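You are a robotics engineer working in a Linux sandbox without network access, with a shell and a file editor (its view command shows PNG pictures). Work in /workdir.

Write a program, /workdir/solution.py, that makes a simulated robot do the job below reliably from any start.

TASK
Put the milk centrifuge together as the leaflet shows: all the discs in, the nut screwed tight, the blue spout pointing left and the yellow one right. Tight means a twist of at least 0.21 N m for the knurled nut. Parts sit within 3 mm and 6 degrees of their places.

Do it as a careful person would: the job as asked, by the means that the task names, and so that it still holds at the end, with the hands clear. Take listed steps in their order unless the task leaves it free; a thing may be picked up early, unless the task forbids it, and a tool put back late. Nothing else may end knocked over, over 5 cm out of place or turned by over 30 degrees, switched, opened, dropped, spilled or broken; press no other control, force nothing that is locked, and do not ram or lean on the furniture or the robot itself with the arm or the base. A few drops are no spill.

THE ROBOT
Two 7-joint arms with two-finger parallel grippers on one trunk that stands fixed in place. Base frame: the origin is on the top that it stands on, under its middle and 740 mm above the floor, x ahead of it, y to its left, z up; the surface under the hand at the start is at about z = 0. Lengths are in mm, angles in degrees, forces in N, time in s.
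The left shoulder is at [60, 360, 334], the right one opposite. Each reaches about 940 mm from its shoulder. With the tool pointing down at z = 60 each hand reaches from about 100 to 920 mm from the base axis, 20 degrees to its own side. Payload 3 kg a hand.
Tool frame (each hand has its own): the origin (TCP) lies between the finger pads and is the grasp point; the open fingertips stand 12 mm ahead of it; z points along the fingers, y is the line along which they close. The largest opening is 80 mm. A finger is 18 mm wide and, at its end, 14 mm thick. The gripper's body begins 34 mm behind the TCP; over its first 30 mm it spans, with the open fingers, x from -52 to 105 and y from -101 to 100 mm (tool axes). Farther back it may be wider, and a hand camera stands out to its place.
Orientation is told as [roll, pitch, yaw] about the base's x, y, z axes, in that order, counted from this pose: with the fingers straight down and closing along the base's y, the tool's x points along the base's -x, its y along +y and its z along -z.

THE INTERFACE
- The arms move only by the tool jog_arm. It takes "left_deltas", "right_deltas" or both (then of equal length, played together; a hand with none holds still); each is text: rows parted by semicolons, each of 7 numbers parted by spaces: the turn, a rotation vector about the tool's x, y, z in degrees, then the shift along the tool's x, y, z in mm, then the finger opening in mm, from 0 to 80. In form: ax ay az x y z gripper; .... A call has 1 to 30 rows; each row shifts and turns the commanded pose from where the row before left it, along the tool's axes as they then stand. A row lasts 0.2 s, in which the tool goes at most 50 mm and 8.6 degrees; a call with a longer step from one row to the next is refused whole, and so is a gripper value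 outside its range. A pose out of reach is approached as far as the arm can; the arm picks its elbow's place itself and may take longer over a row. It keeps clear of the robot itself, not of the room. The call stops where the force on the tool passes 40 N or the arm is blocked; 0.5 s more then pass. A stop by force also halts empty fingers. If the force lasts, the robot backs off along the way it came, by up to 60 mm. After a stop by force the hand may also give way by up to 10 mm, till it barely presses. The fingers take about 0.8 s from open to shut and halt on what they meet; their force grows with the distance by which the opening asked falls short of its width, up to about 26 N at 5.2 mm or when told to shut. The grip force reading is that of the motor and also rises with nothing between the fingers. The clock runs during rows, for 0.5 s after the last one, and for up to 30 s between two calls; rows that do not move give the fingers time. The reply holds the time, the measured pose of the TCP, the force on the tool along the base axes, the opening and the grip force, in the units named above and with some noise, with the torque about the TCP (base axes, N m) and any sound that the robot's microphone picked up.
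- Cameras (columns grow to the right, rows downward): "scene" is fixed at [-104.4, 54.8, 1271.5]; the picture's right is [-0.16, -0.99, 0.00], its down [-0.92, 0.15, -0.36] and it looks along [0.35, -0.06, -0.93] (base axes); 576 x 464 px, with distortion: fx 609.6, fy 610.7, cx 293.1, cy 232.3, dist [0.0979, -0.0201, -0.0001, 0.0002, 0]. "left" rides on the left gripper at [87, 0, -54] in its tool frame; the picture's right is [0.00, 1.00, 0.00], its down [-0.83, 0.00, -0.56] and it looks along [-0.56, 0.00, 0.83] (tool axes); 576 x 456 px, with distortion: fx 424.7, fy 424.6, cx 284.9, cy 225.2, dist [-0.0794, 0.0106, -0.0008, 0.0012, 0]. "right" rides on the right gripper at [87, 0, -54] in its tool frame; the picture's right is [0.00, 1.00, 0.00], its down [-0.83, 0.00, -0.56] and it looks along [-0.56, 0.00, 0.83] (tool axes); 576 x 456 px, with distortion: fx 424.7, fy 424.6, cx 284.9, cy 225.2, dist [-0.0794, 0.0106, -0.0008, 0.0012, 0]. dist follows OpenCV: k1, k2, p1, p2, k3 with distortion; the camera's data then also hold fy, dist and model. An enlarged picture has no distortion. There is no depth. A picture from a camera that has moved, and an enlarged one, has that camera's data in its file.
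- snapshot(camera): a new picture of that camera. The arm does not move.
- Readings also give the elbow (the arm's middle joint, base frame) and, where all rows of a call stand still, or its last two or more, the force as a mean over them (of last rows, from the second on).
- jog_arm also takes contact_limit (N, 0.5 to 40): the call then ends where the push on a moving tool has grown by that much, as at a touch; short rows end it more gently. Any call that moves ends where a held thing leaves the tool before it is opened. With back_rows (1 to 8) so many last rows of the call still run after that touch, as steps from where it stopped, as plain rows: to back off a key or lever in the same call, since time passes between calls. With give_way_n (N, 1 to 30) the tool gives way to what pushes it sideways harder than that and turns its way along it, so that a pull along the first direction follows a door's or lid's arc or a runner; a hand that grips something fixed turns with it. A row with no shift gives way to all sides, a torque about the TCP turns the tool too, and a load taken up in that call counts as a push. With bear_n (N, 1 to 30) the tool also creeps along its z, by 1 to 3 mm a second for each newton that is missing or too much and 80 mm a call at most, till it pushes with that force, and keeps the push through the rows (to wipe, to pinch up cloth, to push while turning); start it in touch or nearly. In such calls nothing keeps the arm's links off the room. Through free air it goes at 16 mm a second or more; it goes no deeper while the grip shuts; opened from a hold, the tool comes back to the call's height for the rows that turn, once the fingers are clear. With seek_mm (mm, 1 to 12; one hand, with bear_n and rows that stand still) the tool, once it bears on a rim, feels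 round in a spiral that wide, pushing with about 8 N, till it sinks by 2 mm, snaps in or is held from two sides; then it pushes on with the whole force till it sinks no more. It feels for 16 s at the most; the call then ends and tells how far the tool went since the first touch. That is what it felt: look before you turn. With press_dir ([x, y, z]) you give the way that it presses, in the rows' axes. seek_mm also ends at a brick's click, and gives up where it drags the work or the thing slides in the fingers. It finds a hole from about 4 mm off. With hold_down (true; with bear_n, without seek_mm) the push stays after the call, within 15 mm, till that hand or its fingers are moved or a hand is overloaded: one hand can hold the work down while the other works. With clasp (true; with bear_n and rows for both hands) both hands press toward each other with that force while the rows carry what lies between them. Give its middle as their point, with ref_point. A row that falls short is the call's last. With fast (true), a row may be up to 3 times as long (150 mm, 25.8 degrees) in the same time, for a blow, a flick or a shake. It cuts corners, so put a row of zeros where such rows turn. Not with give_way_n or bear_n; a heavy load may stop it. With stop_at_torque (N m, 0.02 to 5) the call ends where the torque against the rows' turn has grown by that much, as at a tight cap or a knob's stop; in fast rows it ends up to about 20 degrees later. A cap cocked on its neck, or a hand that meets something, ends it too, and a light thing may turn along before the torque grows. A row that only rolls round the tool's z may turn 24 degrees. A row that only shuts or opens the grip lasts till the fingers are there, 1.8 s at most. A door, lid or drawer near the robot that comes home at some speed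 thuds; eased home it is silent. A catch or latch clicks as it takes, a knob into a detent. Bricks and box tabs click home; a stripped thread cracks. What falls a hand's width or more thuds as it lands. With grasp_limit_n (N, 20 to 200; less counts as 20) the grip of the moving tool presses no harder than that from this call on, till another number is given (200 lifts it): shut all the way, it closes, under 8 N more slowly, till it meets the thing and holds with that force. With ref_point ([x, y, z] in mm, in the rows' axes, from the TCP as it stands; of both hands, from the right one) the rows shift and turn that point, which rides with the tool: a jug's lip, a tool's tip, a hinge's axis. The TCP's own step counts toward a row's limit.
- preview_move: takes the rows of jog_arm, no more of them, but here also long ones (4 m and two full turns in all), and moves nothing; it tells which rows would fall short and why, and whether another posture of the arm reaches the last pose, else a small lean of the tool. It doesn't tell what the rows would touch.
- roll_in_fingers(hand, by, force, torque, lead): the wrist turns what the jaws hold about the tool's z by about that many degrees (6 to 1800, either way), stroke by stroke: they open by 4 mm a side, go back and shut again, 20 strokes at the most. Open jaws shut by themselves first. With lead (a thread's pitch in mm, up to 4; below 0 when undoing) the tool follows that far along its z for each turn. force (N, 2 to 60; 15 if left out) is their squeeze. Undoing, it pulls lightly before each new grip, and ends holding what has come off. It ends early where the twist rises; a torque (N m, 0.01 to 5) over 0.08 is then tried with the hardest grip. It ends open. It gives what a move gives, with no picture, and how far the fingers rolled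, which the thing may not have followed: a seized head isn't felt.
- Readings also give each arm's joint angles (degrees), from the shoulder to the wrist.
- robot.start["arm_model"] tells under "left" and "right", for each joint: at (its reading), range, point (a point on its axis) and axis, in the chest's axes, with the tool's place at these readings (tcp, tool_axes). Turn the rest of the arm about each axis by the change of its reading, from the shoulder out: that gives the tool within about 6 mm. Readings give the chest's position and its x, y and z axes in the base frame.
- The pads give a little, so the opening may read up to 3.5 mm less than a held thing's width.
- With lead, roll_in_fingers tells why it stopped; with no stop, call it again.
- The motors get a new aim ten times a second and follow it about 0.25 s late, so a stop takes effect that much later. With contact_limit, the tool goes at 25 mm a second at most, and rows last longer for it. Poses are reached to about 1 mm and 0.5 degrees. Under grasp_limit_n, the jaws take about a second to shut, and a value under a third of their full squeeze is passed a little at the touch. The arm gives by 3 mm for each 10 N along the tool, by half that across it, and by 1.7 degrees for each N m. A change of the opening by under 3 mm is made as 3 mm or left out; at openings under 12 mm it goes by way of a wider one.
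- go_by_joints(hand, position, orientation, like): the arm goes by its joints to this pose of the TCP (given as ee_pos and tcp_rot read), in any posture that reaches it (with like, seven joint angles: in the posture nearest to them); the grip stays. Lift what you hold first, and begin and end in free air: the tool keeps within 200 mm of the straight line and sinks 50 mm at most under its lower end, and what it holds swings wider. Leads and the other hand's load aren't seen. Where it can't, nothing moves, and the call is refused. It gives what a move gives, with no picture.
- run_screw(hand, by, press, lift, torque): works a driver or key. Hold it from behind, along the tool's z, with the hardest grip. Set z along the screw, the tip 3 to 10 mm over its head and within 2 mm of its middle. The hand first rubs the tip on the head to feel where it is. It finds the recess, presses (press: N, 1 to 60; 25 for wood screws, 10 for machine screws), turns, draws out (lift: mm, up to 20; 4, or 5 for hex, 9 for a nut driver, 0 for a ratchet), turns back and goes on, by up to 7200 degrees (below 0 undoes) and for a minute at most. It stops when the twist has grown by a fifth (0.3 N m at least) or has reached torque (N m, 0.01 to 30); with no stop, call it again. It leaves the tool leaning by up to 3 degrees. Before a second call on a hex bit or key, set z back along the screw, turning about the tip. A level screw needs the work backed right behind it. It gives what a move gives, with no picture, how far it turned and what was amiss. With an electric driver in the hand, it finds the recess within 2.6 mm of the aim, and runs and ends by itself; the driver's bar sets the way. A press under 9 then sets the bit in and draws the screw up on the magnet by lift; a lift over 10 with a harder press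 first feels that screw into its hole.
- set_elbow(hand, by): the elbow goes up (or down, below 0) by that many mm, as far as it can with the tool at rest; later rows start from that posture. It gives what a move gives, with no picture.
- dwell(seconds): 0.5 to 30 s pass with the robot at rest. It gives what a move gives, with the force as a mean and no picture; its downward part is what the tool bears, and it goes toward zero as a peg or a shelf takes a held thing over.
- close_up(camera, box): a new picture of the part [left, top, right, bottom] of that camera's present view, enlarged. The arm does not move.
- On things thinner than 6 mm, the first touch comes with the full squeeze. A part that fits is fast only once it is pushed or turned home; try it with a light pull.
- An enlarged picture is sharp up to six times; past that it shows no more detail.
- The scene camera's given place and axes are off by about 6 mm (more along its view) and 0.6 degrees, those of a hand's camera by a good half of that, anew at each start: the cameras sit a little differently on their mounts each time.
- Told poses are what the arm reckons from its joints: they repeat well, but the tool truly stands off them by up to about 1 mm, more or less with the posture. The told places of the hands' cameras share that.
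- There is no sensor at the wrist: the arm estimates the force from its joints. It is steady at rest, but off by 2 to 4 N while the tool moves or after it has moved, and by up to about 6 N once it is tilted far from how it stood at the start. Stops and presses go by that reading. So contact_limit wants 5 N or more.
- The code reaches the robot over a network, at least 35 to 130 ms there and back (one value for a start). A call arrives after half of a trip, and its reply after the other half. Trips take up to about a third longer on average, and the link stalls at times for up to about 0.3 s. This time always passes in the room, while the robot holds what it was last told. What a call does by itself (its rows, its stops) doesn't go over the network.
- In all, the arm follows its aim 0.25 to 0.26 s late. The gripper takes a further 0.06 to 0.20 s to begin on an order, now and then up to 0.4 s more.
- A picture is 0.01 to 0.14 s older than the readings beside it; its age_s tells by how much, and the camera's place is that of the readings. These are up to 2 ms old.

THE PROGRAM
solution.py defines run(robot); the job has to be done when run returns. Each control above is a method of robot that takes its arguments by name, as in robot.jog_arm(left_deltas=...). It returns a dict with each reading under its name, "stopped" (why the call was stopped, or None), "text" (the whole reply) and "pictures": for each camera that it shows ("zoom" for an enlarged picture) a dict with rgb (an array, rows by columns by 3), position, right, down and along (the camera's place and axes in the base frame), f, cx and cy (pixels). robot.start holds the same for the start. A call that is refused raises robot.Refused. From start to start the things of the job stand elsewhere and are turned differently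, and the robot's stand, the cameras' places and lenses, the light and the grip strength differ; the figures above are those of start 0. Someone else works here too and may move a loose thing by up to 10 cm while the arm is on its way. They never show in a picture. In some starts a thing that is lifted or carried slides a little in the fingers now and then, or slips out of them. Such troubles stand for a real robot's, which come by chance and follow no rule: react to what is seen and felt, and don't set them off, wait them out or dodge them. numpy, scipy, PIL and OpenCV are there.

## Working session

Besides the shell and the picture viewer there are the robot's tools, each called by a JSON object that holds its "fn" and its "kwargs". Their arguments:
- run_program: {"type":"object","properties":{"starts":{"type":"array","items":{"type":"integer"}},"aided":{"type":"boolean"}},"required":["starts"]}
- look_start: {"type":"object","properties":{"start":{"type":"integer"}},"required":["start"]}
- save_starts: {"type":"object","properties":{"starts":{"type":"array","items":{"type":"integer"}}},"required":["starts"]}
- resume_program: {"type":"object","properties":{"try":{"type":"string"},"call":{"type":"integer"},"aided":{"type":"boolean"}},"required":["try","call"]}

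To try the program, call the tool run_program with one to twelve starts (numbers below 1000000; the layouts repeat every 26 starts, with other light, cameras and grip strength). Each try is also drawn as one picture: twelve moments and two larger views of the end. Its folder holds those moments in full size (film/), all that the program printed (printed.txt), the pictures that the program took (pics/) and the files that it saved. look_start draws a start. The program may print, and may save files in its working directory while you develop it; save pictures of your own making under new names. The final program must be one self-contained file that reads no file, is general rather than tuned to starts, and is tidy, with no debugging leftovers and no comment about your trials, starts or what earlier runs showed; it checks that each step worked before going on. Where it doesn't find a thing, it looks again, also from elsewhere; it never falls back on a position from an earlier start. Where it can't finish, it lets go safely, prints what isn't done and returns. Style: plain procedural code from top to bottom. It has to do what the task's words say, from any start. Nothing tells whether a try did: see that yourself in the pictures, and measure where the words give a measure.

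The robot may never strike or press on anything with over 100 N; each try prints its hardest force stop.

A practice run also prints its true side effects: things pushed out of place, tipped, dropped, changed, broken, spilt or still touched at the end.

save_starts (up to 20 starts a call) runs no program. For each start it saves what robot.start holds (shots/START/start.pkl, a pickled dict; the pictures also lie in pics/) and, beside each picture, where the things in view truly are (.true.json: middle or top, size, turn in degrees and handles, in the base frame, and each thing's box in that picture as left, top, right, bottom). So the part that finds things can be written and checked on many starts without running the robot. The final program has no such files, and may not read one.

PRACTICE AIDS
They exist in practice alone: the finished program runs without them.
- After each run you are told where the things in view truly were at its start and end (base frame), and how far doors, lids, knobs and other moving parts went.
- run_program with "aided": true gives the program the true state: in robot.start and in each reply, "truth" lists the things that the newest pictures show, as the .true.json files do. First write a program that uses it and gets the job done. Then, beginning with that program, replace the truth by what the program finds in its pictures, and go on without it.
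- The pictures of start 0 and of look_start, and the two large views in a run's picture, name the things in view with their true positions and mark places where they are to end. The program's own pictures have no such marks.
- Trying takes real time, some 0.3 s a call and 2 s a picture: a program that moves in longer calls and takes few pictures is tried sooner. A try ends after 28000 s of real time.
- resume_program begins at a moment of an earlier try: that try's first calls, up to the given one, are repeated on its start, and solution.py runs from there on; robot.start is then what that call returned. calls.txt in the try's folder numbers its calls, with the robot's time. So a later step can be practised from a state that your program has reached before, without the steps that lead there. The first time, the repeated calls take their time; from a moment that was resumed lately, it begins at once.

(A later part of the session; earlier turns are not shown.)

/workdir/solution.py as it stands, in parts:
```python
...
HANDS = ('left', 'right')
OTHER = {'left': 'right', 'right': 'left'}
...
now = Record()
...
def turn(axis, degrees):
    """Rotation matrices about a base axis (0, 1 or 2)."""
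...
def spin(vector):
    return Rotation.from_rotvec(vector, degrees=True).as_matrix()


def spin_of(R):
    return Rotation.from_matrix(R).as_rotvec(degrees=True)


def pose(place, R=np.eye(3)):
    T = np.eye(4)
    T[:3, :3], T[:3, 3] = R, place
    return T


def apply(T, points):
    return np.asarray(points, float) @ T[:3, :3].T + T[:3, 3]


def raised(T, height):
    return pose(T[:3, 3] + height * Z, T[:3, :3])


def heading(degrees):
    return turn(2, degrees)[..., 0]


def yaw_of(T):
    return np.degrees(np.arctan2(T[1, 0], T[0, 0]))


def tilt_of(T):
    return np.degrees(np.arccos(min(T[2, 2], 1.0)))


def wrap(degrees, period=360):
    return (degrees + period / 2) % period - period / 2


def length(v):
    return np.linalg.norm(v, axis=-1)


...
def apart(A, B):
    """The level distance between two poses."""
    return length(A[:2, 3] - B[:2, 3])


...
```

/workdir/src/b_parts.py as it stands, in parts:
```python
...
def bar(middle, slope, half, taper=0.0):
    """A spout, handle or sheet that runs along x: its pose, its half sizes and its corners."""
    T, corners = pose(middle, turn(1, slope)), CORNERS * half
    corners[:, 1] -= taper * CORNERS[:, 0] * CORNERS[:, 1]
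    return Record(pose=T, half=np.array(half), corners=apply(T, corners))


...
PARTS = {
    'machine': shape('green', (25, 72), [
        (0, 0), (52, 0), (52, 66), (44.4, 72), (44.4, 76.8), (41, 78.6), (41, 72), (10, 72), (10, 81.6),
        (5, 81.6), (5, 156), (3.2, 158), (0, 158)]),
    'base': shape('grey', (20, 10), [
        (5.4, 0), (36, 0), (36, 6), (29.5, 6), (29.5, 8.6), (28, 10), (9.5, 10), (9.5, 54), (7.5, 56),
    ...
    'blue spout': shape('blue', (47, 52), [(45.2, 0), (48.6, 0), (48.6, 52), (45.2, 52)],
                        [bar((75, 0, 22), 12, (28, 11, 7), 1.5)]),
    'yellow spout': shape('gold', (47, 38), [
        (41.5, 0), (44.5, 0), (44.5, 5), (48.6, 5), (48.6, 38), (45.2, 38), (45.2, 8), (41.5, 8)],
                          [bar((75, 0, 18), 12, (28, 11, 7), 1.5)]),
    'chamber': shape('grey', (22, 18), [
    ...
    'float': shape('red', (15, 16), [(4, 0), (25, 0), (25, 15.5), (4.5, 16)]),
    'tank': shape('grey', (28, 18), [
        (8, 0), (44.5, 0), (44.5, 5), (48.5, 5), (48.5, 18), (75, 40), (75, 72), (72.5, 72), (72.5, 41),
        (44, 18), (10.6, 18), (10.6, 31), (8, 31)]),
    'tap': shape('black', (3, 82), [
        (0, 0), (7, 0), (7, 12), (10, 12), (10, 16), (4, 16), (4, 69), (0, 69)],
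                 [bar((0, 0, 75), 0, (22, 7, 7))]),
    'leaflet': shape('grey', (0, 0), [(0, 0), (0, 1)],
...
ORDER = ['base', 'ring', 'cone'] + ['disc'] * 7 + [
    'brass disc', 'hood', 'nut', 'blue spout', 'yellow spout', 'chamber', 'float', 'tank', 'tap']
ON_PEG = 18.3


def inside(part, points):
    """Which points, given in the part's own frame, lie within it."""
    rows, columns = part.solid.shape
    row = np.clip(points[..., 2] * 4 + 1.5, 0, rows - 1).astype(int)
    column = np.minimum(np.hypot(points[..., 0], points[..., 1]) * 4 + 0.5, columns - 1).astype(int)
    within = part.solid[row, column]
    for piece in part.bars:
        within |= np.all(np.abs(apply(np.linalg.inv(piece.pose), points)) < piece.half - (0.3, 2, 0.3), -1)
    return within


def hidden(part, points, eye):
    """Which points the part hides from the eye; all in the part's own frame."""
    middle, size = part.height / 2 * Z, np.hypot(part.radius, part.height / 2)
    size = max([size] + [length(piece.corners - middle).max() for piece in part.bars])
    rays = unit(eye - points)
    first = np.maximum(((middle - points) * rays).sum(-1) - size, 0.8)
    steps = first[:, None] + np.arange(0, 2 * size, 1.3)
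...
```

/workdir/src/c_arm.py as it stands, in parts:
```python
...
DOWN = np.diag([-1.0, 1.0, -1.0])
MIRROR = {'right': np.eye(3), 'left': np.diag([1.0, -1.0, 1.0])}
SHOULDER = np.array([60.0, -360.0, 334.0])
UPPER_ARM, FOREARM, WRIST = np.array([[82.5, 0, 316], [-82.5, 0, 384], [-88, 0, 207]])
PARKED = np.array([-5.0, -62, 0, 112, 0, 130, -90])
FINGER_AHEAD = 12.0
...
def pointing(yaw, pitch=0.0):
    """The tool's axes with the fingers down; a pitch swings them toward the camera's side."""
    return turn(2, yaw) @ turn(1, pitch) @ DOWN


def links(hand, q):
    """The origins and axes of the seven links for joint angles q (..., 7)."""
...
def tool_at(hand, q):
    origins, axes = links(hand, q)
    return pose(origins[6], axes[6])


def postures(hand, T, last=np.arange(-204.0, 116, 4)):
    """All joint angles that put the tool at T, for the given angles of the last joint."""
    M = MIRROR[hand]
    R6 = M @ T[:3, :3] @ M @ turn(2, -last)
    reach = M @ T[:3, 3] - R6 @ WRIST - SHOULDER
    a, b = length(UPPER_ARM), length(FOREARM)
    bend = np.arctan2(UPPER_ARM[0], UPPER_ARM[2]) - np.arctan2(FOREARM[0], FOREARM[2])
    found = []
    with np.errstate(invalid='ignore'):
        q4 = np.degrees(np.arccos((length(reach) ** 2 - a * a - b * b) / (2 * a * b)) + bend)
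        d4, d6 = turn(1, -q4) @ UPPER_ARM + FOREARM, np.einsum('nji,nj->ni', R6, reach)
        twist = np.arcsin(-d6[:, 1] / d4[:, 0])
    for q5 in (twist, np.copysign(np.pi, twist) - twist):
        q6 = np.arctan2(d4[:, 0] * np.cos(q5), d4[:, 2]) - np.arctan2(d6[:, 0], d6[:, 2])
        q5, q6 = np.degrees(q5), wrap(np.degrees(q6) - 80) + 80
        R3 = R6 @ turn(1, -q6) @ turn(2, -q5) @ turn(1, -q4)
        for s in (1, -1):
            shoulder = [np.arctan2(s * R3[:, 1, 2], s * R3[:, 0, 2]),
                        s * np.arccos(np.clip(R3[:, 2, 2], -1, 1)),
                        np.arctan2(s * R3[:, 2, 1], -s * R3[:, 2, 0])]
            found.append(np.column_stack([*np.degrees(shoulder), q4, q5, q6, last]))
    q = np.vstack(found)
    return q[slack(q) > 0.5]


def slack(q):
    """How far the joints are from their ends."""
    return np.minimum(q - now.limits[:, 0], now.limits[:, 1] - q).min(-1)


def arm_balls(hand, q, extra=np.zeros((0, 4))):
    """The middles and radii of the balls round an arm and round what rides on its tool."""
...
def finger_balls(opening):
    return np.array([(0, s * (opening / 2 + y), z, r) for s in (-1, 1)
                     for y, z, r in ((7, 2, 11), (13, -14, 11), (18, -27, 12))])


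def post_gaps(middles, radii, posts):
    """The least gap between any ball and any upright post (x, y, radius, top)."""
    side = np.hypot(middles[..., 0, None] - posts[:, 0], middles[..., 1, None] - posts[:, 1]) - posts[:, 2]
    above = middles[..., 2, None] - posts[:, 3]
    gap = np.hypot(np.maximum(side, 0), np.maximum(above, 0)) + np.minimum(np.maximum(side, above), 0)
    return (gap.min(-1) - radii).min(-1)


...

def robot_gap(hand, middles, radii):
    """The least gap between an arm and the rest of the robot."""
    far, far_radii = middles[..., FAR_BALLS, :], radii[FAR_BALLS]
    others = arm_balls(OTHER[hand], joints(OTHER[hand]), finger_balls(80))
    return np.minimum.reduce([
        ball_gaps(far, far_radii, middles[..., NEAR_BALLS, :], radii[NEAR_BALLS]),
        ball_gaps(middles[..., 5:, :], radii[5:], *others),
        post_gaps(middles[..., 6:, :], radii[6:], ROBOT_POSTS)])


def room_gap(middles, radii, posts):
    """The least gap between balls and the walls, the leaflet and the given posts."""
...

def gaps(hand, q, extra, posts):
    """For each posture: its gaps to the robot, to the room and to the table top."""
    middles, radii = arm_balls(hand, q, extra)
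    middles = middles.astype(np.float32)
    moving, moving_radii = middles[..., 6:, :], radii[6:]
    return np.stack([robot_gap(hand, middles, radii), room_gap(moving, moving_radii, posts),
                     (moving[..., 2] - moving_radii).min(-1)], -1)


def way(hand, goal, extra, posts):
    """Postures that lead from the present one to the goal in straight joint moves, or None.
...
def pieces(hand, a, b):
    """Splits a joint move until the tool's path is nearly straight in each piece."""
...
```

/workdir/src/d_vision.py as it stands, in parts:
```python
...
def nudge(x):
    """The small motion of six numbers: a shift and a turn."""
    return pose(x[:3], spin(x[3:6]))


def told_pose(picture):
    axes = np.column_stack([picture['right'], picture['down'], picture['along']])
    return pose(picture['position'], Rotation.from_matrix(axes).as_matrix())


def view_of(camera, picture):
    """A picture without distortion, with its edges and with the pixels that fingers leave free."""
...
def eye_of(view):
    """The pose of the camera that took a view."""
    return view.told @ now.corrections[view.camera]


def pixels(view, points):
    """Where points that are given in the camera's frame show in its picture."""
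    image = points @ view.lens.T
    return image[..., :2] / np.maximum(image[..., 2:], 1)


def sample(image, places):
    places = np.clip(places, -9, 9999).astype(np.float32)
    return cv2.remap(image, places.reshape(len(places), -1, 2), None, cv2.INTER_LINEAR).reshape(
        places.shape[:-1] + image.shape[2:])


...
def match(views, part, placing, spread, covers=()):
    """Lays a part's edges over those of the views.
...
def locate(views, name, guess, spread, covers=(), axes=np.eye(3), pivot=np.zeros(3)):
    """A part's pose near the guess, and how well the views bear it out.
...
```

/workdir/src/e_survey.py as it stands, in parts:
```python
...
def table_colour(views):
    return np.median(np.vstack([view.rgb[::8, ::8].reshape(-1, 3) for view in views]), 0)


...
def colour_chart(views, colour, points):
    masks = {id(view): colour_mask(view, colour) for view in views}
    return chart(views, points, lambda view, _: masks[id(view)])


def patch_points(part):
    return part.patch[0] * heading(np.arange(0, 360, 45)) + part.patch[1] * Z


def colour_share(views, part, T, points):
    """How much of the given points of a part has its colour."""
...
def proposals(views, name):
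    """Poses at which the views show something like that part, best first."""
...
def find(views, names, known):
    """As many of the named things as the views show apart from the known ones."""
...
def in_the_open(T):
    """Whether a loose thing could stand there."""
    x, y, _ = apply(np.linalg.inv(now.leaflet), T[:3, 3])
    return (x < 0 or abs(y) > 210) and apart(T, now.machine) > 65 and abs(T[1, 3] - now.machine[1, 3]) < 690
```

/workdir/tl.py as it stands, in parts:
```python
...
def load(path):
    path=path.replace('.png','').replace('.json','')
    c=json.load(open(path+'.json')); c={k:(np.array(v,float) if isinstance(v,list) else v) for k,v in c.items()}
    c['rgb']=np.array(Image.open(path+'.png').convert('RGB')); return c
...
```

View /workdir/v/s.png

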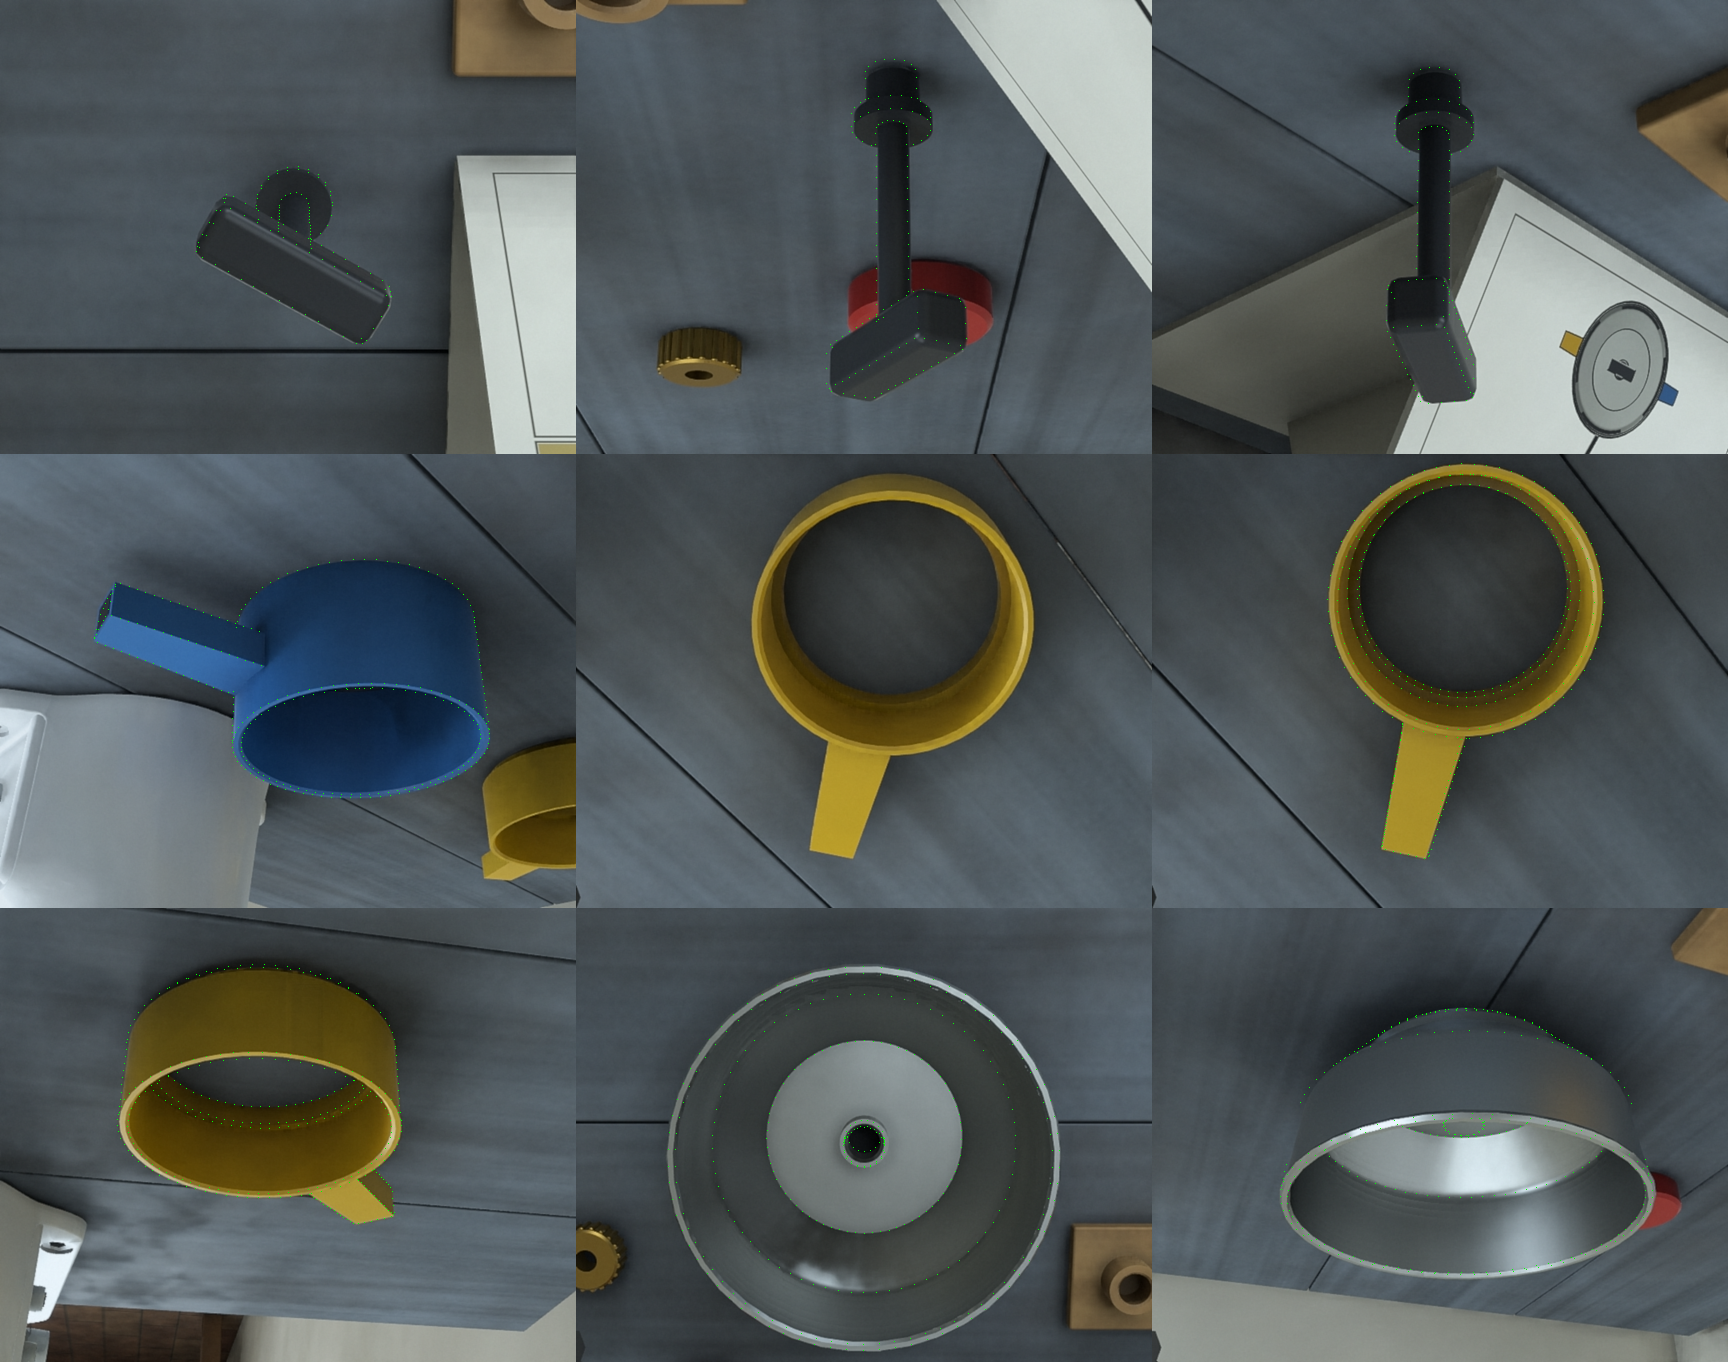

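```bash
cd /workdir && python3 - <<'E'
s=open('src/b_parts.py').read()
s=s.replace("bar((75, 0, 22), 12, (28, 11, 7), 1.5)","bar((75, 0, 23.5), 6, (28, 10.9, 6.8), 1.4)")
s=s.replace("bar((75, 0, 18), 12, (28, 11, 7), 1.5)","bar((75, 0, 23.5), 6, (28, 10.9, 6.8), 1.4)")
s=s.replace("(0, 0), (7, 0), (7, 12), (10, 12), (10, 16), (4, 16), (4, 69), (0, 69)","(0, 0), (6.6, 0), (6.6, 12.5), (10, 12.5), (10, 16.4), (3.9, 16.4), (3.9, 69), (0, 69)")
s=s.replace("bar((0, 0, 75), 0, (22, 7, 7))","bar((0, 0, 75.1), 0, (21, 6.3, 5.9))")
s=s.replace("""(28, 18), [
        (8, 0), (44.5, 0), (44.5, 5), (48.5, 5), (48.5, 18), (75, 40), (75, 72), (72.5, 72), (72.5, 41),
        (44, 18), (10.6, 18), (10.6, 31), (8, 31)]""","""(28, 11), [
        (8, 0), (44.5, 0), (44.5, 5), (48.2, 5), (48.2, 10), (68.5, 34), (75, 72), (72.4, 72), (65.5, 34),
        (45, 10.6), (11, 10.6), (11, 24), (8.6, 24)]""")
s=s.replace("ON_PEG = 18.3","""ON_PEG = 18.3

# How a part is held: the TCP's height over its foot and distance from its axis, the lean of the
# wall there, the width between the pads, and the opening with which the fingers come to it.
# Then, on the machine: the height of its foot, and the height where its foot meets the guide.
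FIELDS = ('height', 'out', 'lean', 'width', 'opening', 'seat', 'entry')
HANDLING = {name: Record(**dict(zip(FIELDS, values))) for name, *values in [
    ('base', 47, 0, 0, 19, 40, 81.6, 158),
    ('ring', 12.5, 0, 0, 71, 80, 87.6, 92),
    ('cone', 38, 0, 0, 26.4, 46, 91.6, 138),
    ('disc', 10.5, 0, 0, 58, 70, 94, 139.5),
    ('brass disc', 26.5, 0, 0, 36, 54, 115, 139.5),
    ('hood', 55, 0, 0, 44, 62, 96, 118),
    ('nut', 14, 0, 0, 32, 48, 148, 158),
    ('blue spout', 54, 46.9, 0, 3.4, 20, 72, 79),
    ('yellow spout', 35, 46.9, 0, 3.4, 20, 119, 124),
    ('chamber', 39, 46.9, 0, 3.4, 20, 152, 157),
    ('float', 19, 0, 0, 50, 66, 170, 184),
    ('tank', 68, 73, 10, 2.6, 20, 189, 194),
    ('tap', 79, 0, 0, 13, 34, 201, 213)]}""")
open('src/b_parts.py','w').write(s)
s=open('src/c_arm.py').read()
s=s.replace("PARKED = np.array([-5.0, -62, 0, 112, 0, 130, -90])","RESTING = np.array([-15.0, -28, 0, 105, 0, 103, -15])")
s=s.replace("""    return np.array([(0, s * (opening / 2 + y), z, r) for s in (-1, 1)
                     for y, z, r in ((7, 2, 11), (13, -14, 11), (18, -27, 12))])""","""    return np.array([(x, side * (opening / 2 + y), z, r) for side in (-1, 1) for x in (-4.5, 4.5)
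                     for y, z, r in ((4, 7, 5), (10, 7, 5), (7, -2, 7), (12, -14, 8), (18, -26, 9))])""")
s=s.replace("""def robot_gap(hand, middles, radii):
    \"\"\"The least gap between an arm and the rest of the robot.\"\"\"""","""def robot_gap(hand, middles, radii, other):
    \"\"\"The least gap between an arm and the rest of the robot, with the other arm's joints given.\"\"\"""")
s=s.replace("arm_balls(OTHER[hand], joints(OTHER[hand]), finger_balls(80))","arm_balls(OTHER[hand], other, np.array([(0, y, -10, 26) for y in (-48, 0, 48)]))")
s=s.replace("def gaps(hand, q, extra, posts):","def gaps(hand, q, extra, posts, other=None):")
s=s.replace("    return np.stack([robot_gap(hand, middles, radii), room_gap","    other = joints(OTHER[hand]) if other is None else other\n    return np.stack([robot_gap(hand, middles, radii, other), room_gap")
s=s.replace("""    \"\"\"The least gap between any ball and any upright post (x, y, radius, top).\"\"\"
""","""    \"\"\"The least gap between any ball and any upright post (x, y, radius, top).\"\"\"
    middles, posts = middles.astype(np.float32), posts.astype(np.float32)
""").replace("    middles = middles.astype(np.float32)\n    moving","    moving")
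s=s.replace("last=np.arange(-204.0, 116, 4)","last=np.arange(-204.0, 116, 5)")
open('src/c_arm.py','w').write(s)
E
cat > src/f_motion.py <<'E'


# ---------------------------------------------------------------- moving

class Setback(Exception):
    """A step did not go as it should."""


def call(control, **arguments):
    reply = getattr(now.robot, control)(**arguments)
    now.reading.update(reply)
    return reply


def joints(hand):
    return np.array(now.reading[hand + '_joint angles'], float)


def tool(hand):
    R = Rotation.from_euler('xyz', now.reading[hand + '_tcp_rot'], degrees=True).as_matrix()
    return pose(now.reading[hand + '_ee_pos'], R @ DOWN)


def width(hand):
    return now.reading[hand + '_width']


def look(hand):
    return view_of(hand, now.robot.snapshot(camera=hand)['pictures'][hand])


def rows_to(hand, goal, step):
    """Rows that lead the tool straight to the goal."""
    start = tool(hand)
    shift, swing = goal[:3, 3] - start[:3, 3], spin_of(start[:3, :3].T @ goal[:3, :3])
    count = int(max(length(shift) / step, length(swing) / min(step, 7))) + 1
    return [[*swing / count, *shift / count @ start[:3, :3] @ spin(swing * k / count), now.opening[hand]]
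            for k in range(count)]


def as_deltas(hand, rows):
    return {hand + '_deltas': ';'.join(' '.join('%.3f' % v for v in row) for row in rows)}


def play(hand, rows, **options):
    """Runs the rows; gives why they were stopped, or None."""
    for first in range(0, len(rows), 30):
        stopped = call('jog_arm', **as_deltas(hand, rows[first:first + 30]), **options)['stopped']
        if stopped:
            return stopped
    return None


def still(hand, count):
    return [[0, 0, 0, 0, 0, 0, now.opening[hand]]] * count


def jog(hand, goal, step=30, **options):
    return play(hand, rows_to(hand, goal, step), **options)


def reaches(hand, goal):
    """Whether the tool can go straight there."""
    return 'short' not in now.robot.preview_move(**as_deltas(hand, rows_to(hand, goal, 30)))['text']


def settle(hand, goal, within=0.6):
    """Brings the tool to the goal as exactly as the arm can."""
    for _ in range(4):
        jog(hand, goal, 20)
        if apart(tool(hand), goal) < within and abs(tool(hand)[2, 3] - goal[2, 3]) < 1.5:
            return
    if length(tool(hand)[:3, 3] - goal[:3, 3]) > 2.5:
        raise Setback('the %s hand does not get where it should' % hand)


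def set_fingers(hand, opening):
    now.opening[hand] = opening
    play(hand, still(hand, 3))


def posts_of(thing):
    """Upright posts (x, y, radius, top) that cover a thing."""
    part = PARTS[thing.name]
    corners = np.vstack([part.profile, (part.profile + np.roll(part.profile, 1, 0)) / 2])
    posts = [(0, 0, r, z) for r, z in corners
             if not np.any((corners[:, 0] >= r) & (corners[:, 1] >= z) & (corners.sum(1) > r + z))]
    posts += [(piece.pose[0, 3] + k * piece.half[0], 0, 1.3 * piece.half[1], piece.corners[:, 2].max())
              for piece in part.bars for k in (-0.8, -0.4, 0, 0.4, 0.8)]
    posts = np.array(posts, float)
    tops = apply(thing.pose, posts[:, [0, 1, 3]])
    return np.column_stack([tops[:, :2], posts[:, 2], tops[:, 2] + posts[:, 2] * length(thing.pose[:2, 2])])


def obstacles(without=()):
    things = [thing for thing in now.loose + now.stack if not any(thing is other for other in without)]
    return np.vstack([now.fixtures] + [posts_of(thing) for thing in things])


def load_balls(name, grip):
    """Balls in the tool's frame round a part that is held with that pose."""
    part = PARTS[name]
    rims = [max(part.radius - 8, 0) * heading(np.arange(0, 360, 36)) + z * Z for z in (10, part.height - 6)]
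    points = apply(grip, np.vstack(rims + [piece.corners for piece in part.bars]))
    return np.column_stack([points, np.full(len(points), 12)])


def riding(hand):
    """Balls round the fingers and what they hold."""
    if now.held and now.held.hand == hand:
        return np.vstack([finger_balls(width(hand)), load_balls(now.held.name, now.held.grip)])
    return finger_balls(width(hand))


def best_posture(hand, poses, posts):
    """The easiest posture for the first pose from which the arm goes on to the others.

    Gives its ease and the joint angles; the other arm is taken to be at rest.
    """
    q = postures(hand, poses[0])
    ease = -0.06 * np.abs(q[:, [0, 2, 4]]).sum(1) - 0.01 * np.abs(q - joints(hand)).sum(1)
    worst, here = np.full(len(q), 99.0), q
    for T in poses:
        options = postures(hand, T)
        if len(options) == 0 or len(q) == 0:
            return -np.inf, None
        steps = length(here[:, None] - options)
        here = options[steps.argmin(1)]
        gap = gaps(hand, here, np.zeros((0, 4)), posts, RESTING)
        worst = np.minimum.reduce([worst, slack(here), 0.6 * gap[:, 0] + 3, 3 * gap[:, 1] + 3, gap[:, 2],
                                   70 - steps.min(1)])
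    ease = np.where(worst > 1, ease + 12 * np.log(np.clip(worst, 1, 20)), -np.inf)
    return ease.max(), q[ease.argmax()]


def swing(hand, q, splits=2):
    """One move by the joints; where the robot finds no way it is tried in halves."""
    T = tool_at(hand, q)
    angles = Rotation.from_matrix(T[:3, :3] @ DOWN).as_euler('xyz', degrees=True)
    try:
        reply = call('go_by_joints', hand=hand, position=T[:3, 3].tolist(), orientation=angles.tolist(),
                     like=q.tolist())
    except now.robot.Refused:
        note('refused', hand, joints(hand), q)
        return splits > 0 and swing(hand, (joints(hand) + q) / 2, splits - 1) and swing(hand, q, splits - 1)
    if reply['stopped']:
        raise Setback('the %s arm was stopped on its way: %s' % (hand, reply['stopped']))
    return True


def travel(hand, q):
    """Takes the arm to that posture, clear of everything."""
    for _ in range(3):
        route = way(hand, q, riding(hand), obstacles())
        if route and all(swing(hand, piece) for goal in route for piece in pieces(hand, joints(hand), goal)):
            return
    raise Setback('the %s arm finds no way' % hand)


def rest(hand):
    if np.abs(joints(hand) - RESTING).max() > 12:
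        travel(hand, RESTING)
E
cat > src/g_task.py <<'E'


# ---------------------------------------------------------------- getting to know the place

def look_down(hand, place, height):
    """A view from straight above the place, or None if the hand cannot get there."""
    options = []
    for yaw in range(-120, 121, 30):
        R = pointing(yaw, 34)
        ease, q = best_posture(hand, [pose([*place, height] - R @ now.mounts[hand][:3, 3], R)], obstacles())
        options.append((ease - 0.15 * abs(yaw), q))
    for ease, q in sorted(options, key=lambda option: -option[0])[:2]:
        if ease > -np.inf:
            try:
                rest(OTHER[hand])
                travel(hand, q)
                return look(hand)
            except Setback as trouble:
                note(trouble)
    return None


def find_machine():
    for hand, y in (('left', 0), ('right', -100), ('left', 200), ('right', -300)):
        view = look_down(hand, (320, y), 520)
        if view is not None:
            now.table[hand] = table_colour([view])
            for T in proposals([view], 'machine')[:3]:
                T, support = locate([view], 'machine', T, (3, 3, 4, 0, 0, 0))
                if support > 0.2 and colour_share([view], PARTS['machine'], T, patch_points(PARTS['machine'])) > 0.5:
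                    return raised(T, -T[2, 3])
    raise Setback('the machine is not to be seen')


def calibrate(hand):
    """Finds how the hand's camera sits, from views of the machine with the hand turned about."""
    rest(OTHER[hand])
    facing = np.degrees(np.arctan2(*(now.machine[:3, 3] - MIRROR[hand] @ SHOULDER)[1::-1]))
    views = []
    for choices in ([(330, 0, 20), (300, 0, 25), (300, 30, 20), (300, -30, 20)],
                    [(235, yaw, 0) for yaw in (-105, -90, -70, -50)],
                    [(235, 0, 0)],
                    [(235, yaw, 0) for yaw in (105, 90, 70, 50)]):
        for height, yaw, pitch in choices:
            T = pose(now.machine[:3, 3] + height * Z, pointing(facing + yaw, pitch))
            ease, q = best_posture(hand, [T], obstacles())
            if ease > 5:
                travel(hand, q)
                views.append(look(hand))
                break
    sightings = [locate([view], 'machine', now.machine, (6, 6, 4, 0, 0, 0))[0][:3, 3] for view in views]
    middle = np.mean(sightings, 0) * (1, 1, 0)
    x, support = match(views, PARTS['machine'],
                       lambda x, view: np.linalg.inv(view.told @ nudge(x)) @ pose(middle + [x[6], x[7], 0]),
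                       (3, 3, 3, 0.3, 0.3, 0.3, 2, 2))
    note('calibrated', hand, len(views), x, support, middle[:2] + x[6:])
    if len(views) < 3 or support < 0.25:
        raise Setback('the %s camera could not be calibrated' % hand)
    now.corrections[hand] = nudge(x)
    now.machine[:2, 3] = middle[:2] + x[6:]
    return views


def machine_yaw(views):
    """The way that the machine is turned, from the bolts in its foot."""
    yaws = np.arange(-30, 30.1, 0.5)
    bright = np.zeros(len(yaws))
    for view in views:
        bolts = now.machine[:3, 3] + 62 * heading(yaws[:, None] + (45, 135, 225, 315)) + 12 * Z
        places = pixels(view, apply(np.linalg.inv(eye_of(view)), bolts))
        red = cv2.GaussianBlur(view.rgb[..., 0] * view.free, (0, 0), 2)
        bright += sample(red, places).sum(1)
    return yaws[bright.argmax()]


def box(T, low, high):
    """The six planes (normal, distance) round a box."""
    normals = np.vstack([T[:3, :3].T, -T[:3, :3].T])
    return np.column_stack([normals, np.concatenate([high, -np.array(low)]) + normals @ T[:3, 3]])


def wooden_things(views):
    """The solids and posts of the peg board and of the block."""
    wood = (colour_chart(views, 'wood', np.array([10 * Z])) > 0.5).astype(np.uint8)
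    wood = cv2.morphologyEx(wood, cv2.MORPH_OPEN, np.ones((3, 3)))
    solids, posts = [], []
    for contour in cv2.findContours(wood, cv2.RETR_EXTERNAL, cv2.CHAIN_APPROX_NONE)[0]:
        middle, size, yaw = cv2.minAreaRect(contour)
        T, half = pose([*(CHART_CORNER + CELL * np.array(middle)), 0], turn(2, yaw)), CELL * np.array(size) / 2
        if half.min() > 18 and in_the_open(T):
            note('wood', T[:2, 3], 2 * half, yaw)
            solids.append(box(T, [*-half, -50], [*half, 10]))
            counts = np.maximum(np.round(half / 41), 1)
            posts += [(*apply(T, (x, y, 0))[:2], 17, 36) for x in 82 * (np.arange(counts[0]) - counts[0] / 2 + 0.5)
                      for y in 82 * (np.arange(counts[1]) - counts[1] / 2 + 0.5)]
    return solids, posts


def survey():
    """Calibrates the cameras, and finds the machine, the parts and all that is in the way."""
    walls = [np.array([[-1.0, 0, 0, -860]]), np.array([[0.0, 1, 0, -600]])]
    now.solids = walls + [box(np.eye(4), (560, -600, 0), (860, 600, 290))]
    now.fixtures = np.array([(310, y, 90, 170) for y in (-200, -100, 0, 100)], float)
    for hand in HANDS:
        jog(hand, raised(tool(hand), np.clip(450 - tool(hand)[2, 3], 0, 150)))
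    now.machine = find_machine()
    x, y, _ = now.machine[:3, 3]
    walls[1][0, 3] = y - 710
    now.fixtures = np.array([(x, y, 70, 85), (x, y, 10, 160)])
    views, near_views = [], []
    for hand, side in zip(HANDS, (1, -1)):
        near_views += calibrate(hand)
        own = [look_down(hand, (ahead, y + side * aside), 520)
               for ahead, aside in ((290, 150), (560, 150), (560, 430), (290, 430))]
        own = [view for view in own if view is not None]
        now.table[hand] = table_colour(own or near_views[-3:])
        views += own
    now.machine[:3, :3] = turn(2, machine_yaw(near_views))
    now.leaflet, support = locate(views, 'leaflet', pose([x + 292, y - 8, 0]), (15, 15, 0, 0, 0, 1.5))
    note('machine yaw', yaw_of(now.machine), 'leaflet', now.leaflet[:2, 3], support)
    face = PARTS['leaflet'].bars[0].pose
    tent = np.vstack([box(now.leaflet, (-3, -213, 0), (200, 213, 272)),
                      box(now.leaflet @ face, (-200, -300, -300), (200, 300, 3))[2]])
    solids, pegs = wooden_things(views)
    now.solids = walls + [tent] + solids
    body = [(0, 0, 70, 12), (0, 0, 54, 72), (-48, -18, 17, 55), (-48, 0, 17, 55), (-48, 18, 17, 55)]
    cord = [(ahead, 0, 9, top) for ahead, top in ((60, 32), (75, 30), (90, 24), (105, 14), (120, 10), (135, 10), (150, 10))]
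    now.fixtures = np.array([(*apply(now.machine, (a, b, 0))[:2], r, top) for a, b, r, top in body + cord] + pegs)
    now.stack = [Record(name='machine', pose=now.machine)]
    now.loose = find(views, ORDER, [])
    note('found', [(thing.name, *thing.pose[:3, 3].round().tolist(), round(float(thing.score), 2)) for thing in now.loose])


# ---------------------------------------------------------------- picking up

HOVER = 65


def seat_of(name):
    """Where the next part of that name belongs."""
    height = HANDLING[name].seat + 3 * sum(thing.name == name for thing in now.stack)
    yaw = yaw_of(now.machine) + (-90 if name == 'yellow spout' else 90)
    return pose(now.machine[:3, 3] + height * Z, turn(2, yaw))


def grips(name):
    """The ways to hold a part, each as the part's pose in the tool's frame."""
    how = HANDLING[name]
    for side in (1, -1) if how.out else (1,):
        for yaw in (0, 180) if name == 'tap' else range(0, 360, 15):
            R = turn(2, yaw)
            place = R @ (0, side * how.out, how.height)
            if 'spout' not in name or abs(wrap(yaw + side * 90)) > 35:
                yield np.linalg.inv(pose(place, R @ turn(0, -side * how.lean) @ DOWN))


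def lowest(name, grip, seat):
    """The lowest height of a held part's foot at which the hand is clear of the machine."""
    if name == 'blue spout':
        return 133 - apply(np.linalg.inv(grip), FINGER_AHEAD * Z)[2]
    return 127 - np.linalg.inv(grip)[2, 3]


def placing(hand, name, grip):
    """The easiest way to bring a held part to its seat: the ease, the posture over it and the seat."""
    options = []
    for yaw in {'tap': (0, 180), 'blue spout': (0,), 'yellow spout': (0,)}.get(name, range(0, 360, 30)):
        seat = seat_of(name) @ pose(0 * Z, turn(2, yaw))
        low = raised(seat, max(lowest(name, grip, seat) - seat[2, 3], 0)) @ np.linalg.inv(grip)
        high = raised(seat, max(HANDLING[name].entry, 158) + 30 - seat[2, 3]) @ np.linalg.inv(grip)
        options.append((*best_posture(hand, [high, low], obstacles(now.stack)), seat))
    return max(options, key=lambda option: option[0])


def finger_room(thing, T):
    """The gap between the open fingers at T and whatever is not the thing."""
    balls = finger_balls(HANDLING[thing.name].opening)
    middles = apply(T, balls[:, :3])
    under = (middles[:, 2] - balls[:, 3]).min() + 2
    return min(room_gap(middles, balls[:, 3], obstacles([thing])), 10 * under if under < 0 else 99)


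def pick_plans(thing):
    """Ways to pick a thing up, best first."""
    plans, places = [], {}
    for grip in grips(thing.name):
        T = thing.pose @ np.linalg.inv(grip)
        room = finger_room(thing, T)
        for hand in HANDS:
            if length(T[:3, 3] - MIRROR[hand] @ SHOULDER) > 900:
                continue
            ease, q = max((best_posture(hand, [raised(T, hover), T], obstacles([thing])) for hover in (HOVER,)),
                          key=lambda option: option[0])
            if ease == -np.inf:
                continue
            kind = (hand, len(plans) if PARTS[thing.name].bars else round(grip[1, 3]))
            if kind not in places:
                places[kind] = placing(hand, thing.name, grip)[0]
            ease += 0.5 * places[kind] + 2 * min(room, 8) + 10 * min(room, 0)
            plans.append(Record(hand=hand, grip=grip, posture=q, ease=ease, room=room))
    return sorted((plan for plan in plans if plan.ease > -np.inf), key=lambda plan: -plan.ease)


def measure(view, thing, spread):
    """Measures a loose thing anew from close by; says whether it is there."""
    part = PARTS[thing.name]
    lying = 'disc' in thing.name and thing.pose[2, 3] < ON_PEG - 5
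    T, support = locate([view], thing.name, thing.pose,
                        (spread, spread, 1, 2 * lying, 2 * lying, 3 * bool(part.bars)))
    note('measured', thing.name, T[:3, 3], (T - thing.pose)[:3, 3], 'tilt', tilt_of(T), support)
    remember(view, thing.name, T)
    if support > 0.2:
        thing.pose = T
    return support > 0.2


def check_grip(view):
    """Measures how the held part sits in the fingers."""
    held = now.held
    guess = view.tool @ held.grip
    T, support = locate([view], held.name, guess, (1.5, 1, 1.5, 1.5, 3, 2 * bool(PARTS[held.name].bars)),
                        axes=view.tool[:3, :3], pivot=np.linalg.inv(held.grip)[:3, 3])
    change = np.linalg.inv(view.tool) @ T @ np.linalg.inv(held.grip)
    note('in hand', held.name, change[:3, 3], spin_of(change[:3, :3]), support, width(held.hand))
    remember(view, held.name, T)
    held.grip = np.linalg.inv(view.tool) @ T


def pick(thing):
    how = HANDLING[thing.name]
    plan = pick_plans(thing)[0]
    hand = plan.hand
    note('pick', thing.name, hand, plan.posture, plan.ease, plan.room)
    rest(OTHER[hand])
    travel(hand, plan.posture)
    if not measure(look(hand), thing, 3):
        raise Setback('the %s is not where it was' % thing.name)
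    now.opening[hand] = how.opening
    clear = PARTS[thing.name].height + FINGER_AHEAD + 5 - how.height
    jog(hand, raised(thing.pose @ np.linalg.inv(plan.grip), clear))
    measure(look(hand), thing, 1)
    goal = thing.pose @ np.linalg.inv(plan.grip)
    settle(hand, raised(goal, clear))
    stopped = jog(hand, raised(goal, 3), 4, contact_limit=6) or jog(hand, goal, 1, contact_limit=5)
    note('down', stopped, (tool(hand) - goal)[:3, 3], now.reading[hand + '_force'])
    grip = np.linalg.inv(tool(hand)) @ thing.pose
    set_fingers(hand, 66 if thing.name == 'ring' else 0)
    note('shut', width(hand), now.reading[hand + '_grip_force'], now.reading[hand + '_force'])
    now.held = Record(name=thing.name, hand=hand, grip=grip)
    now.loose = [other for other in now.loose if other is not thing]
    jog(hand, raised(tool(hand), 22), 4)
    jog(hand, raised(tool(hand), HOVER - 22), 15)
    check_grip(look(hand))


# ---------------------------------------------------------------- putting in place

def stack_covers():
    return [(PARTS[thing.name], thing.pose) for thing in now.stack]


def place():
    held = now.held
    hand, name, how = held.hand, held.name, HANDLING[held.name]
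    ease, q, seat = placing(hand, name, held.grip)
    note('place', name, q, ease)
    travel(hand, q)
    check_grip(look(hand))

    def at(height):
        return raised(seat, height - seat[2, 3]) @ np.linalg.inv(held.grip)

    floor = lowest(name, held.grip, seat)
    settle(hand, at(max(how.entry + 4, floor + 4, 162 if name in ('base', 'hood') else 0)))
    check_grip(look(hand))
    end = max(floor, how.entry - 4 if name == 'nut' else seat[2, 3] - 3)
    stopped = jog(hand, at(end), 2, contact_limit=6)
    T = tool(hand) @ held.grip
    note('lowered', stopped, T[:3, 3] - seat[:3, 3], 'end', end, now.reading[hand + '_force'])
    check_grip(look(hand))
    if name == 'nut':
        for _ in range(3):
            reply = call('roll_in_fingers', hand=hand, by=1500, force=15, torque=0.3, lead=1.5)
            note(reply['text'][-600:], tool(hand)[:3, 3])
    set_fingers(hand, min(how.width + 8, 80))
    now.held = None
    jog(hand, raised(tool(hand), 25), 5)
    jog(hand, raised(tool(hand), 40))
    view = look(hand)
    T, support = locate([view], name, seat, (1, 1, 3, 1, 1, 3 * bool(PARTS[name].bars)), stack_covers())
    note('seated', name, T[:3, 3] - now.machine[:3, 3], tilt_of(T), yaw_of(T), support)
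    remember(view, name, T)
    now.stack.append(Record(name=name, pose=raised(seat, T[2, 3] - seat[2, 3])))


def begin(robot):
    now.robot, now.reading, now.dice = robot, dict(robot.start), np.random.default_rng(0)
    now.limits = np.array(robot.start['arm_model']['right']['range'], float)
    now.mounts = {hand: np.linalg.inv(tool(hand)) @ told_pose(robot.start['pictures'][hand]) for hand in HANDS}
    now.corrections = {hand: np.eye(4) for hand in HANDS}
    now.opening = {hand: 80 for hand in HANDS}
    now.table, now.loose, now.stack, now.held = {}, [], [], None


def assemble(name):
    pick(next(thing for thing in now.loose if thing.name == name))
    place()


def run(robot):
    begin(robot)
    survey()
    for name in ORDER:
        assemble(name)
    for hand in HANDS:
        rest(hand)
E
cat > src/z_dev.py <<'E'


# ---------------------------------------------------------------- development only
import pickle, time, os, traceback
np.set_printoptions(precision=1, suppress=True, linewidth=200)
LOG = []
CALLS = [0]


def note(*items):
    print('%d|%.0f' % (CALLS[0], now.reading['time']), *['%.2f' % v if isinstance(v, (float, np.floating)) else v for v in items])


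def remember(view, name, T):
    LOG.append(dict(call=view.call, camera=view.camera, name=name, pose=T, tool=view.tool, eye=eye_of(view), width=width(view.camera),
                    held=now.held and now.held.name, stack=[(t.name, t.pose) for t in now.stack]))


class Counted:
    def __init__(self, robot):
        self.robot, self.start, self.Refused = robot, robot.start, robot.Refused

    def __getattr__(self, name):
        def counted(**kw):
            CALLS[0] += 1
            return getattr(self.robot, name)(**kw)
        return counted


plain_look = look


def look(hand):
    view = plain_look(hand)
    view.call = CALLS[0]
    return view


STATES = {}


def checkpoint():
    state = {k: v for k, v in vars(now).items() if k not in ('robot', 'options')}
    state['reading'] = {k: v for k, v in now.reading.items() if k != 'pictures'}
    STATES[CALLS[0]] = pickle.dumps(state)


plain_assemble, plain_run = assemble, run


def assemble(name):
    checkpoint()
    if len(now.stack) > STOP_AFTER:
        raise SystemExit
    note('=====', name)
    plain_assemble(name)


def run(robot):
    try:
        if RESUME:
            vars(now).update(pickle.loads(RESUME[1]))
            CALLS[0] = RESUME[0]
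            now.robot = Counted(robot)
            for name in ORDER[len(now.stack) - 1:]:
                assemble(name)
            for hand in HANDS:
                rest(hand)
        else:
            plain_run(Counted(robot))
    except SystemExit:
        pass
    except Exception:
        print(traceback.format_exc()[-900:])
    pickle.dump(dict(log=LOG, states=STATES), open('log.pkl', 'wb'))
E
cat > build.py <<'E'
"""build.py [stop_after] [run call]: writes the development solution.py"""
import sys,pickle,glob
s=''.join(open(f).read() for f in sorted(glob.glob('src/*.py')))
a=sys.argv[1:]
s+='\n\nSTOP_AFTER = %d\n'%(int(a[0]) if a else 99)
if len(a)>1:
    st=pickle.load(open(glob.glob(f'runs/{a[1]}*/log.pkl')[0],'rb'))['states']
    s+='RESUME = (%d, %r)\n'%(int(a[2]),st[int(a[2])])
else: s+='RESUME = None\n'
open('solution.py','w').write(s)
E
python3 build.py 4 && python3 - <<'E'
exec(open('/workdir/solution.py').read())
now.limits=np.array([[-164,164],[-99,99],[-164,164],[6,174],[-164,164],[-33,179],[-209,119]],float)
print(tool_at('right',RESTING),links('right',RESTING)[0])
E
cat runs/008_start5/calls.txt | head -8 | cut -c1-200; python3 -c "
import pickle
for s in range(20):
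    d=pickle.load(open(f'/workdir/shots/{s}/start.pkl','rb'));print(s,d['left_ee_pos'],d['right_ee_pos'],d['left_tcp_rot'],d['right_tcp_rot'])" | head -20
```

```text
[[  -1.    -0.    -0.   415.5]
 [   0.     1.     0.  -455.3]
 [   0.     0.    -1.   611.5]
 [   0.     0.     0.     1. ]] [[  60.  -360.   334. ]
 [  60.  -360.   334. ]
 [  60.  -360.   334. ]
 [ -12.9 -340.5  651.7]
 [ 330.5 -432.5  818.5]
 [ 330.5 -432.5  818.5]
 [ 415.5 -455.3  611.5]]
1 1.1 s jog_arm
2 3.6 s go_by_joints
3 3.7 s snapshot
4 5.7 s go_by_joints
5 5.8 s snapshot
6 8.1 s go_by_joints
7 8.2 s snapshot
8 11.4 s go_by_joints
0 [580.9, 202.9, 397.7] [410.0, -313.2, 380.0] [0.0, 0.0, 0.0] [0.0, 0.0, 0.1]
1 [558.1, 228.3, 402.8] [606.1, -282.2, 397.0] [0.0, 0.0, 0.0] [0.0, 0.0, 0.0]
2 [540.0, 230.9, 366.0] [665.0, -193.1, 342.4] [0.0, 0.0, 0.0] [0.0, 0.0, 0.1]
3 [528.2, 183.5, 383.2] [557.8, -320.9, 346.2] [0.0, -0.1, 0.0] [0.0, 0.0, 0.0]
4 [503.0, 176.1, 342.8] [505.9, -192.7, 412.1] [0.0, 0.1, 0.0] [0.0, 0.0, 0.0]
5 [422.1, 556.6, 403.2] [592.8, 29.8, 371.3] [0.0, 0.0, -0.1] [0.0, 0.0, 0.0]
6 [522.9, 450.2, 394.7] [549.6, -17.2, 387.7] [0.0, 0.1, 0.0] [0.0, 0.1, 0.2]
7 [637.9, -24.4, 339.2] [505.9, -449.9, 374.6] [0.0, 0.0, 0.0] [0.0, 0.0, -0.1]
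8 [574.5, 329.2, 403.1] [666.2, -207.9, 323.6] [0.0, 0.0, 0.0] [0.0, 0.1, 0.1]
9 [550.7, 192.3, 353.0] [595.3, -355.8, 336.9] [0.0, 0.0, 0.0] [0.0, 0.0, 0.0]
10 [484.7, 24.6, 396.6] [694.3, -360.1, 389.4] [0.0, 0.0, 0.0] [0.0, 0.0, 0.0]
11 [540.5, 363.7, 373.4] [522.6, -122.9, 400.6] [0.0, 0.0, 0.0] [0.0, 0.1, -0.1]
12 [482.7, 46.2, 402.6] [439.5, -426.8, 375.9] [0.0, 0.0, -0.1] [0.0, 0.0, 0.0]
13 [434.8, 336.7, 329.4] [609.6, -167.0, 333.1] [0.0, -0.1, 0.0] [0.0, 0.0, -0.1]
14 [538.4, 306.7, 312.1] [694.1, -359.5, 311.2] [0.0, 0.0, 0.0] [0.0, 0.1, 0.1]
15 [501.8, 113.0, 415.9] [694.3, -360.2, 389.8] [0.0, 0.0, 0.0] [0.0, 0.0, 0.0]
16 [480.8, 291.4, 318.5] [647.8, -179.1, 381.0] [0.0, 0.0, 0.0] [0.0, 0.0, 0.0]
17 [480.3, 364.6, 399.2] [584.7, -100.7, 354.9] [0.0, 0.0, 0.0] [0.0, 0.0, 0.0]
18 [480.9, -63.4, 373.1] [461.7, -506.9, 379.8] [0.0, 0.0, 0.0] [0.0, 0.0, 0.0]
19 [588.6, 214.8, 403.6] [586.3, -352.5, 412.4] [0.0, 0.0, 0.0] [0.0, 0.0, 0.0]
```

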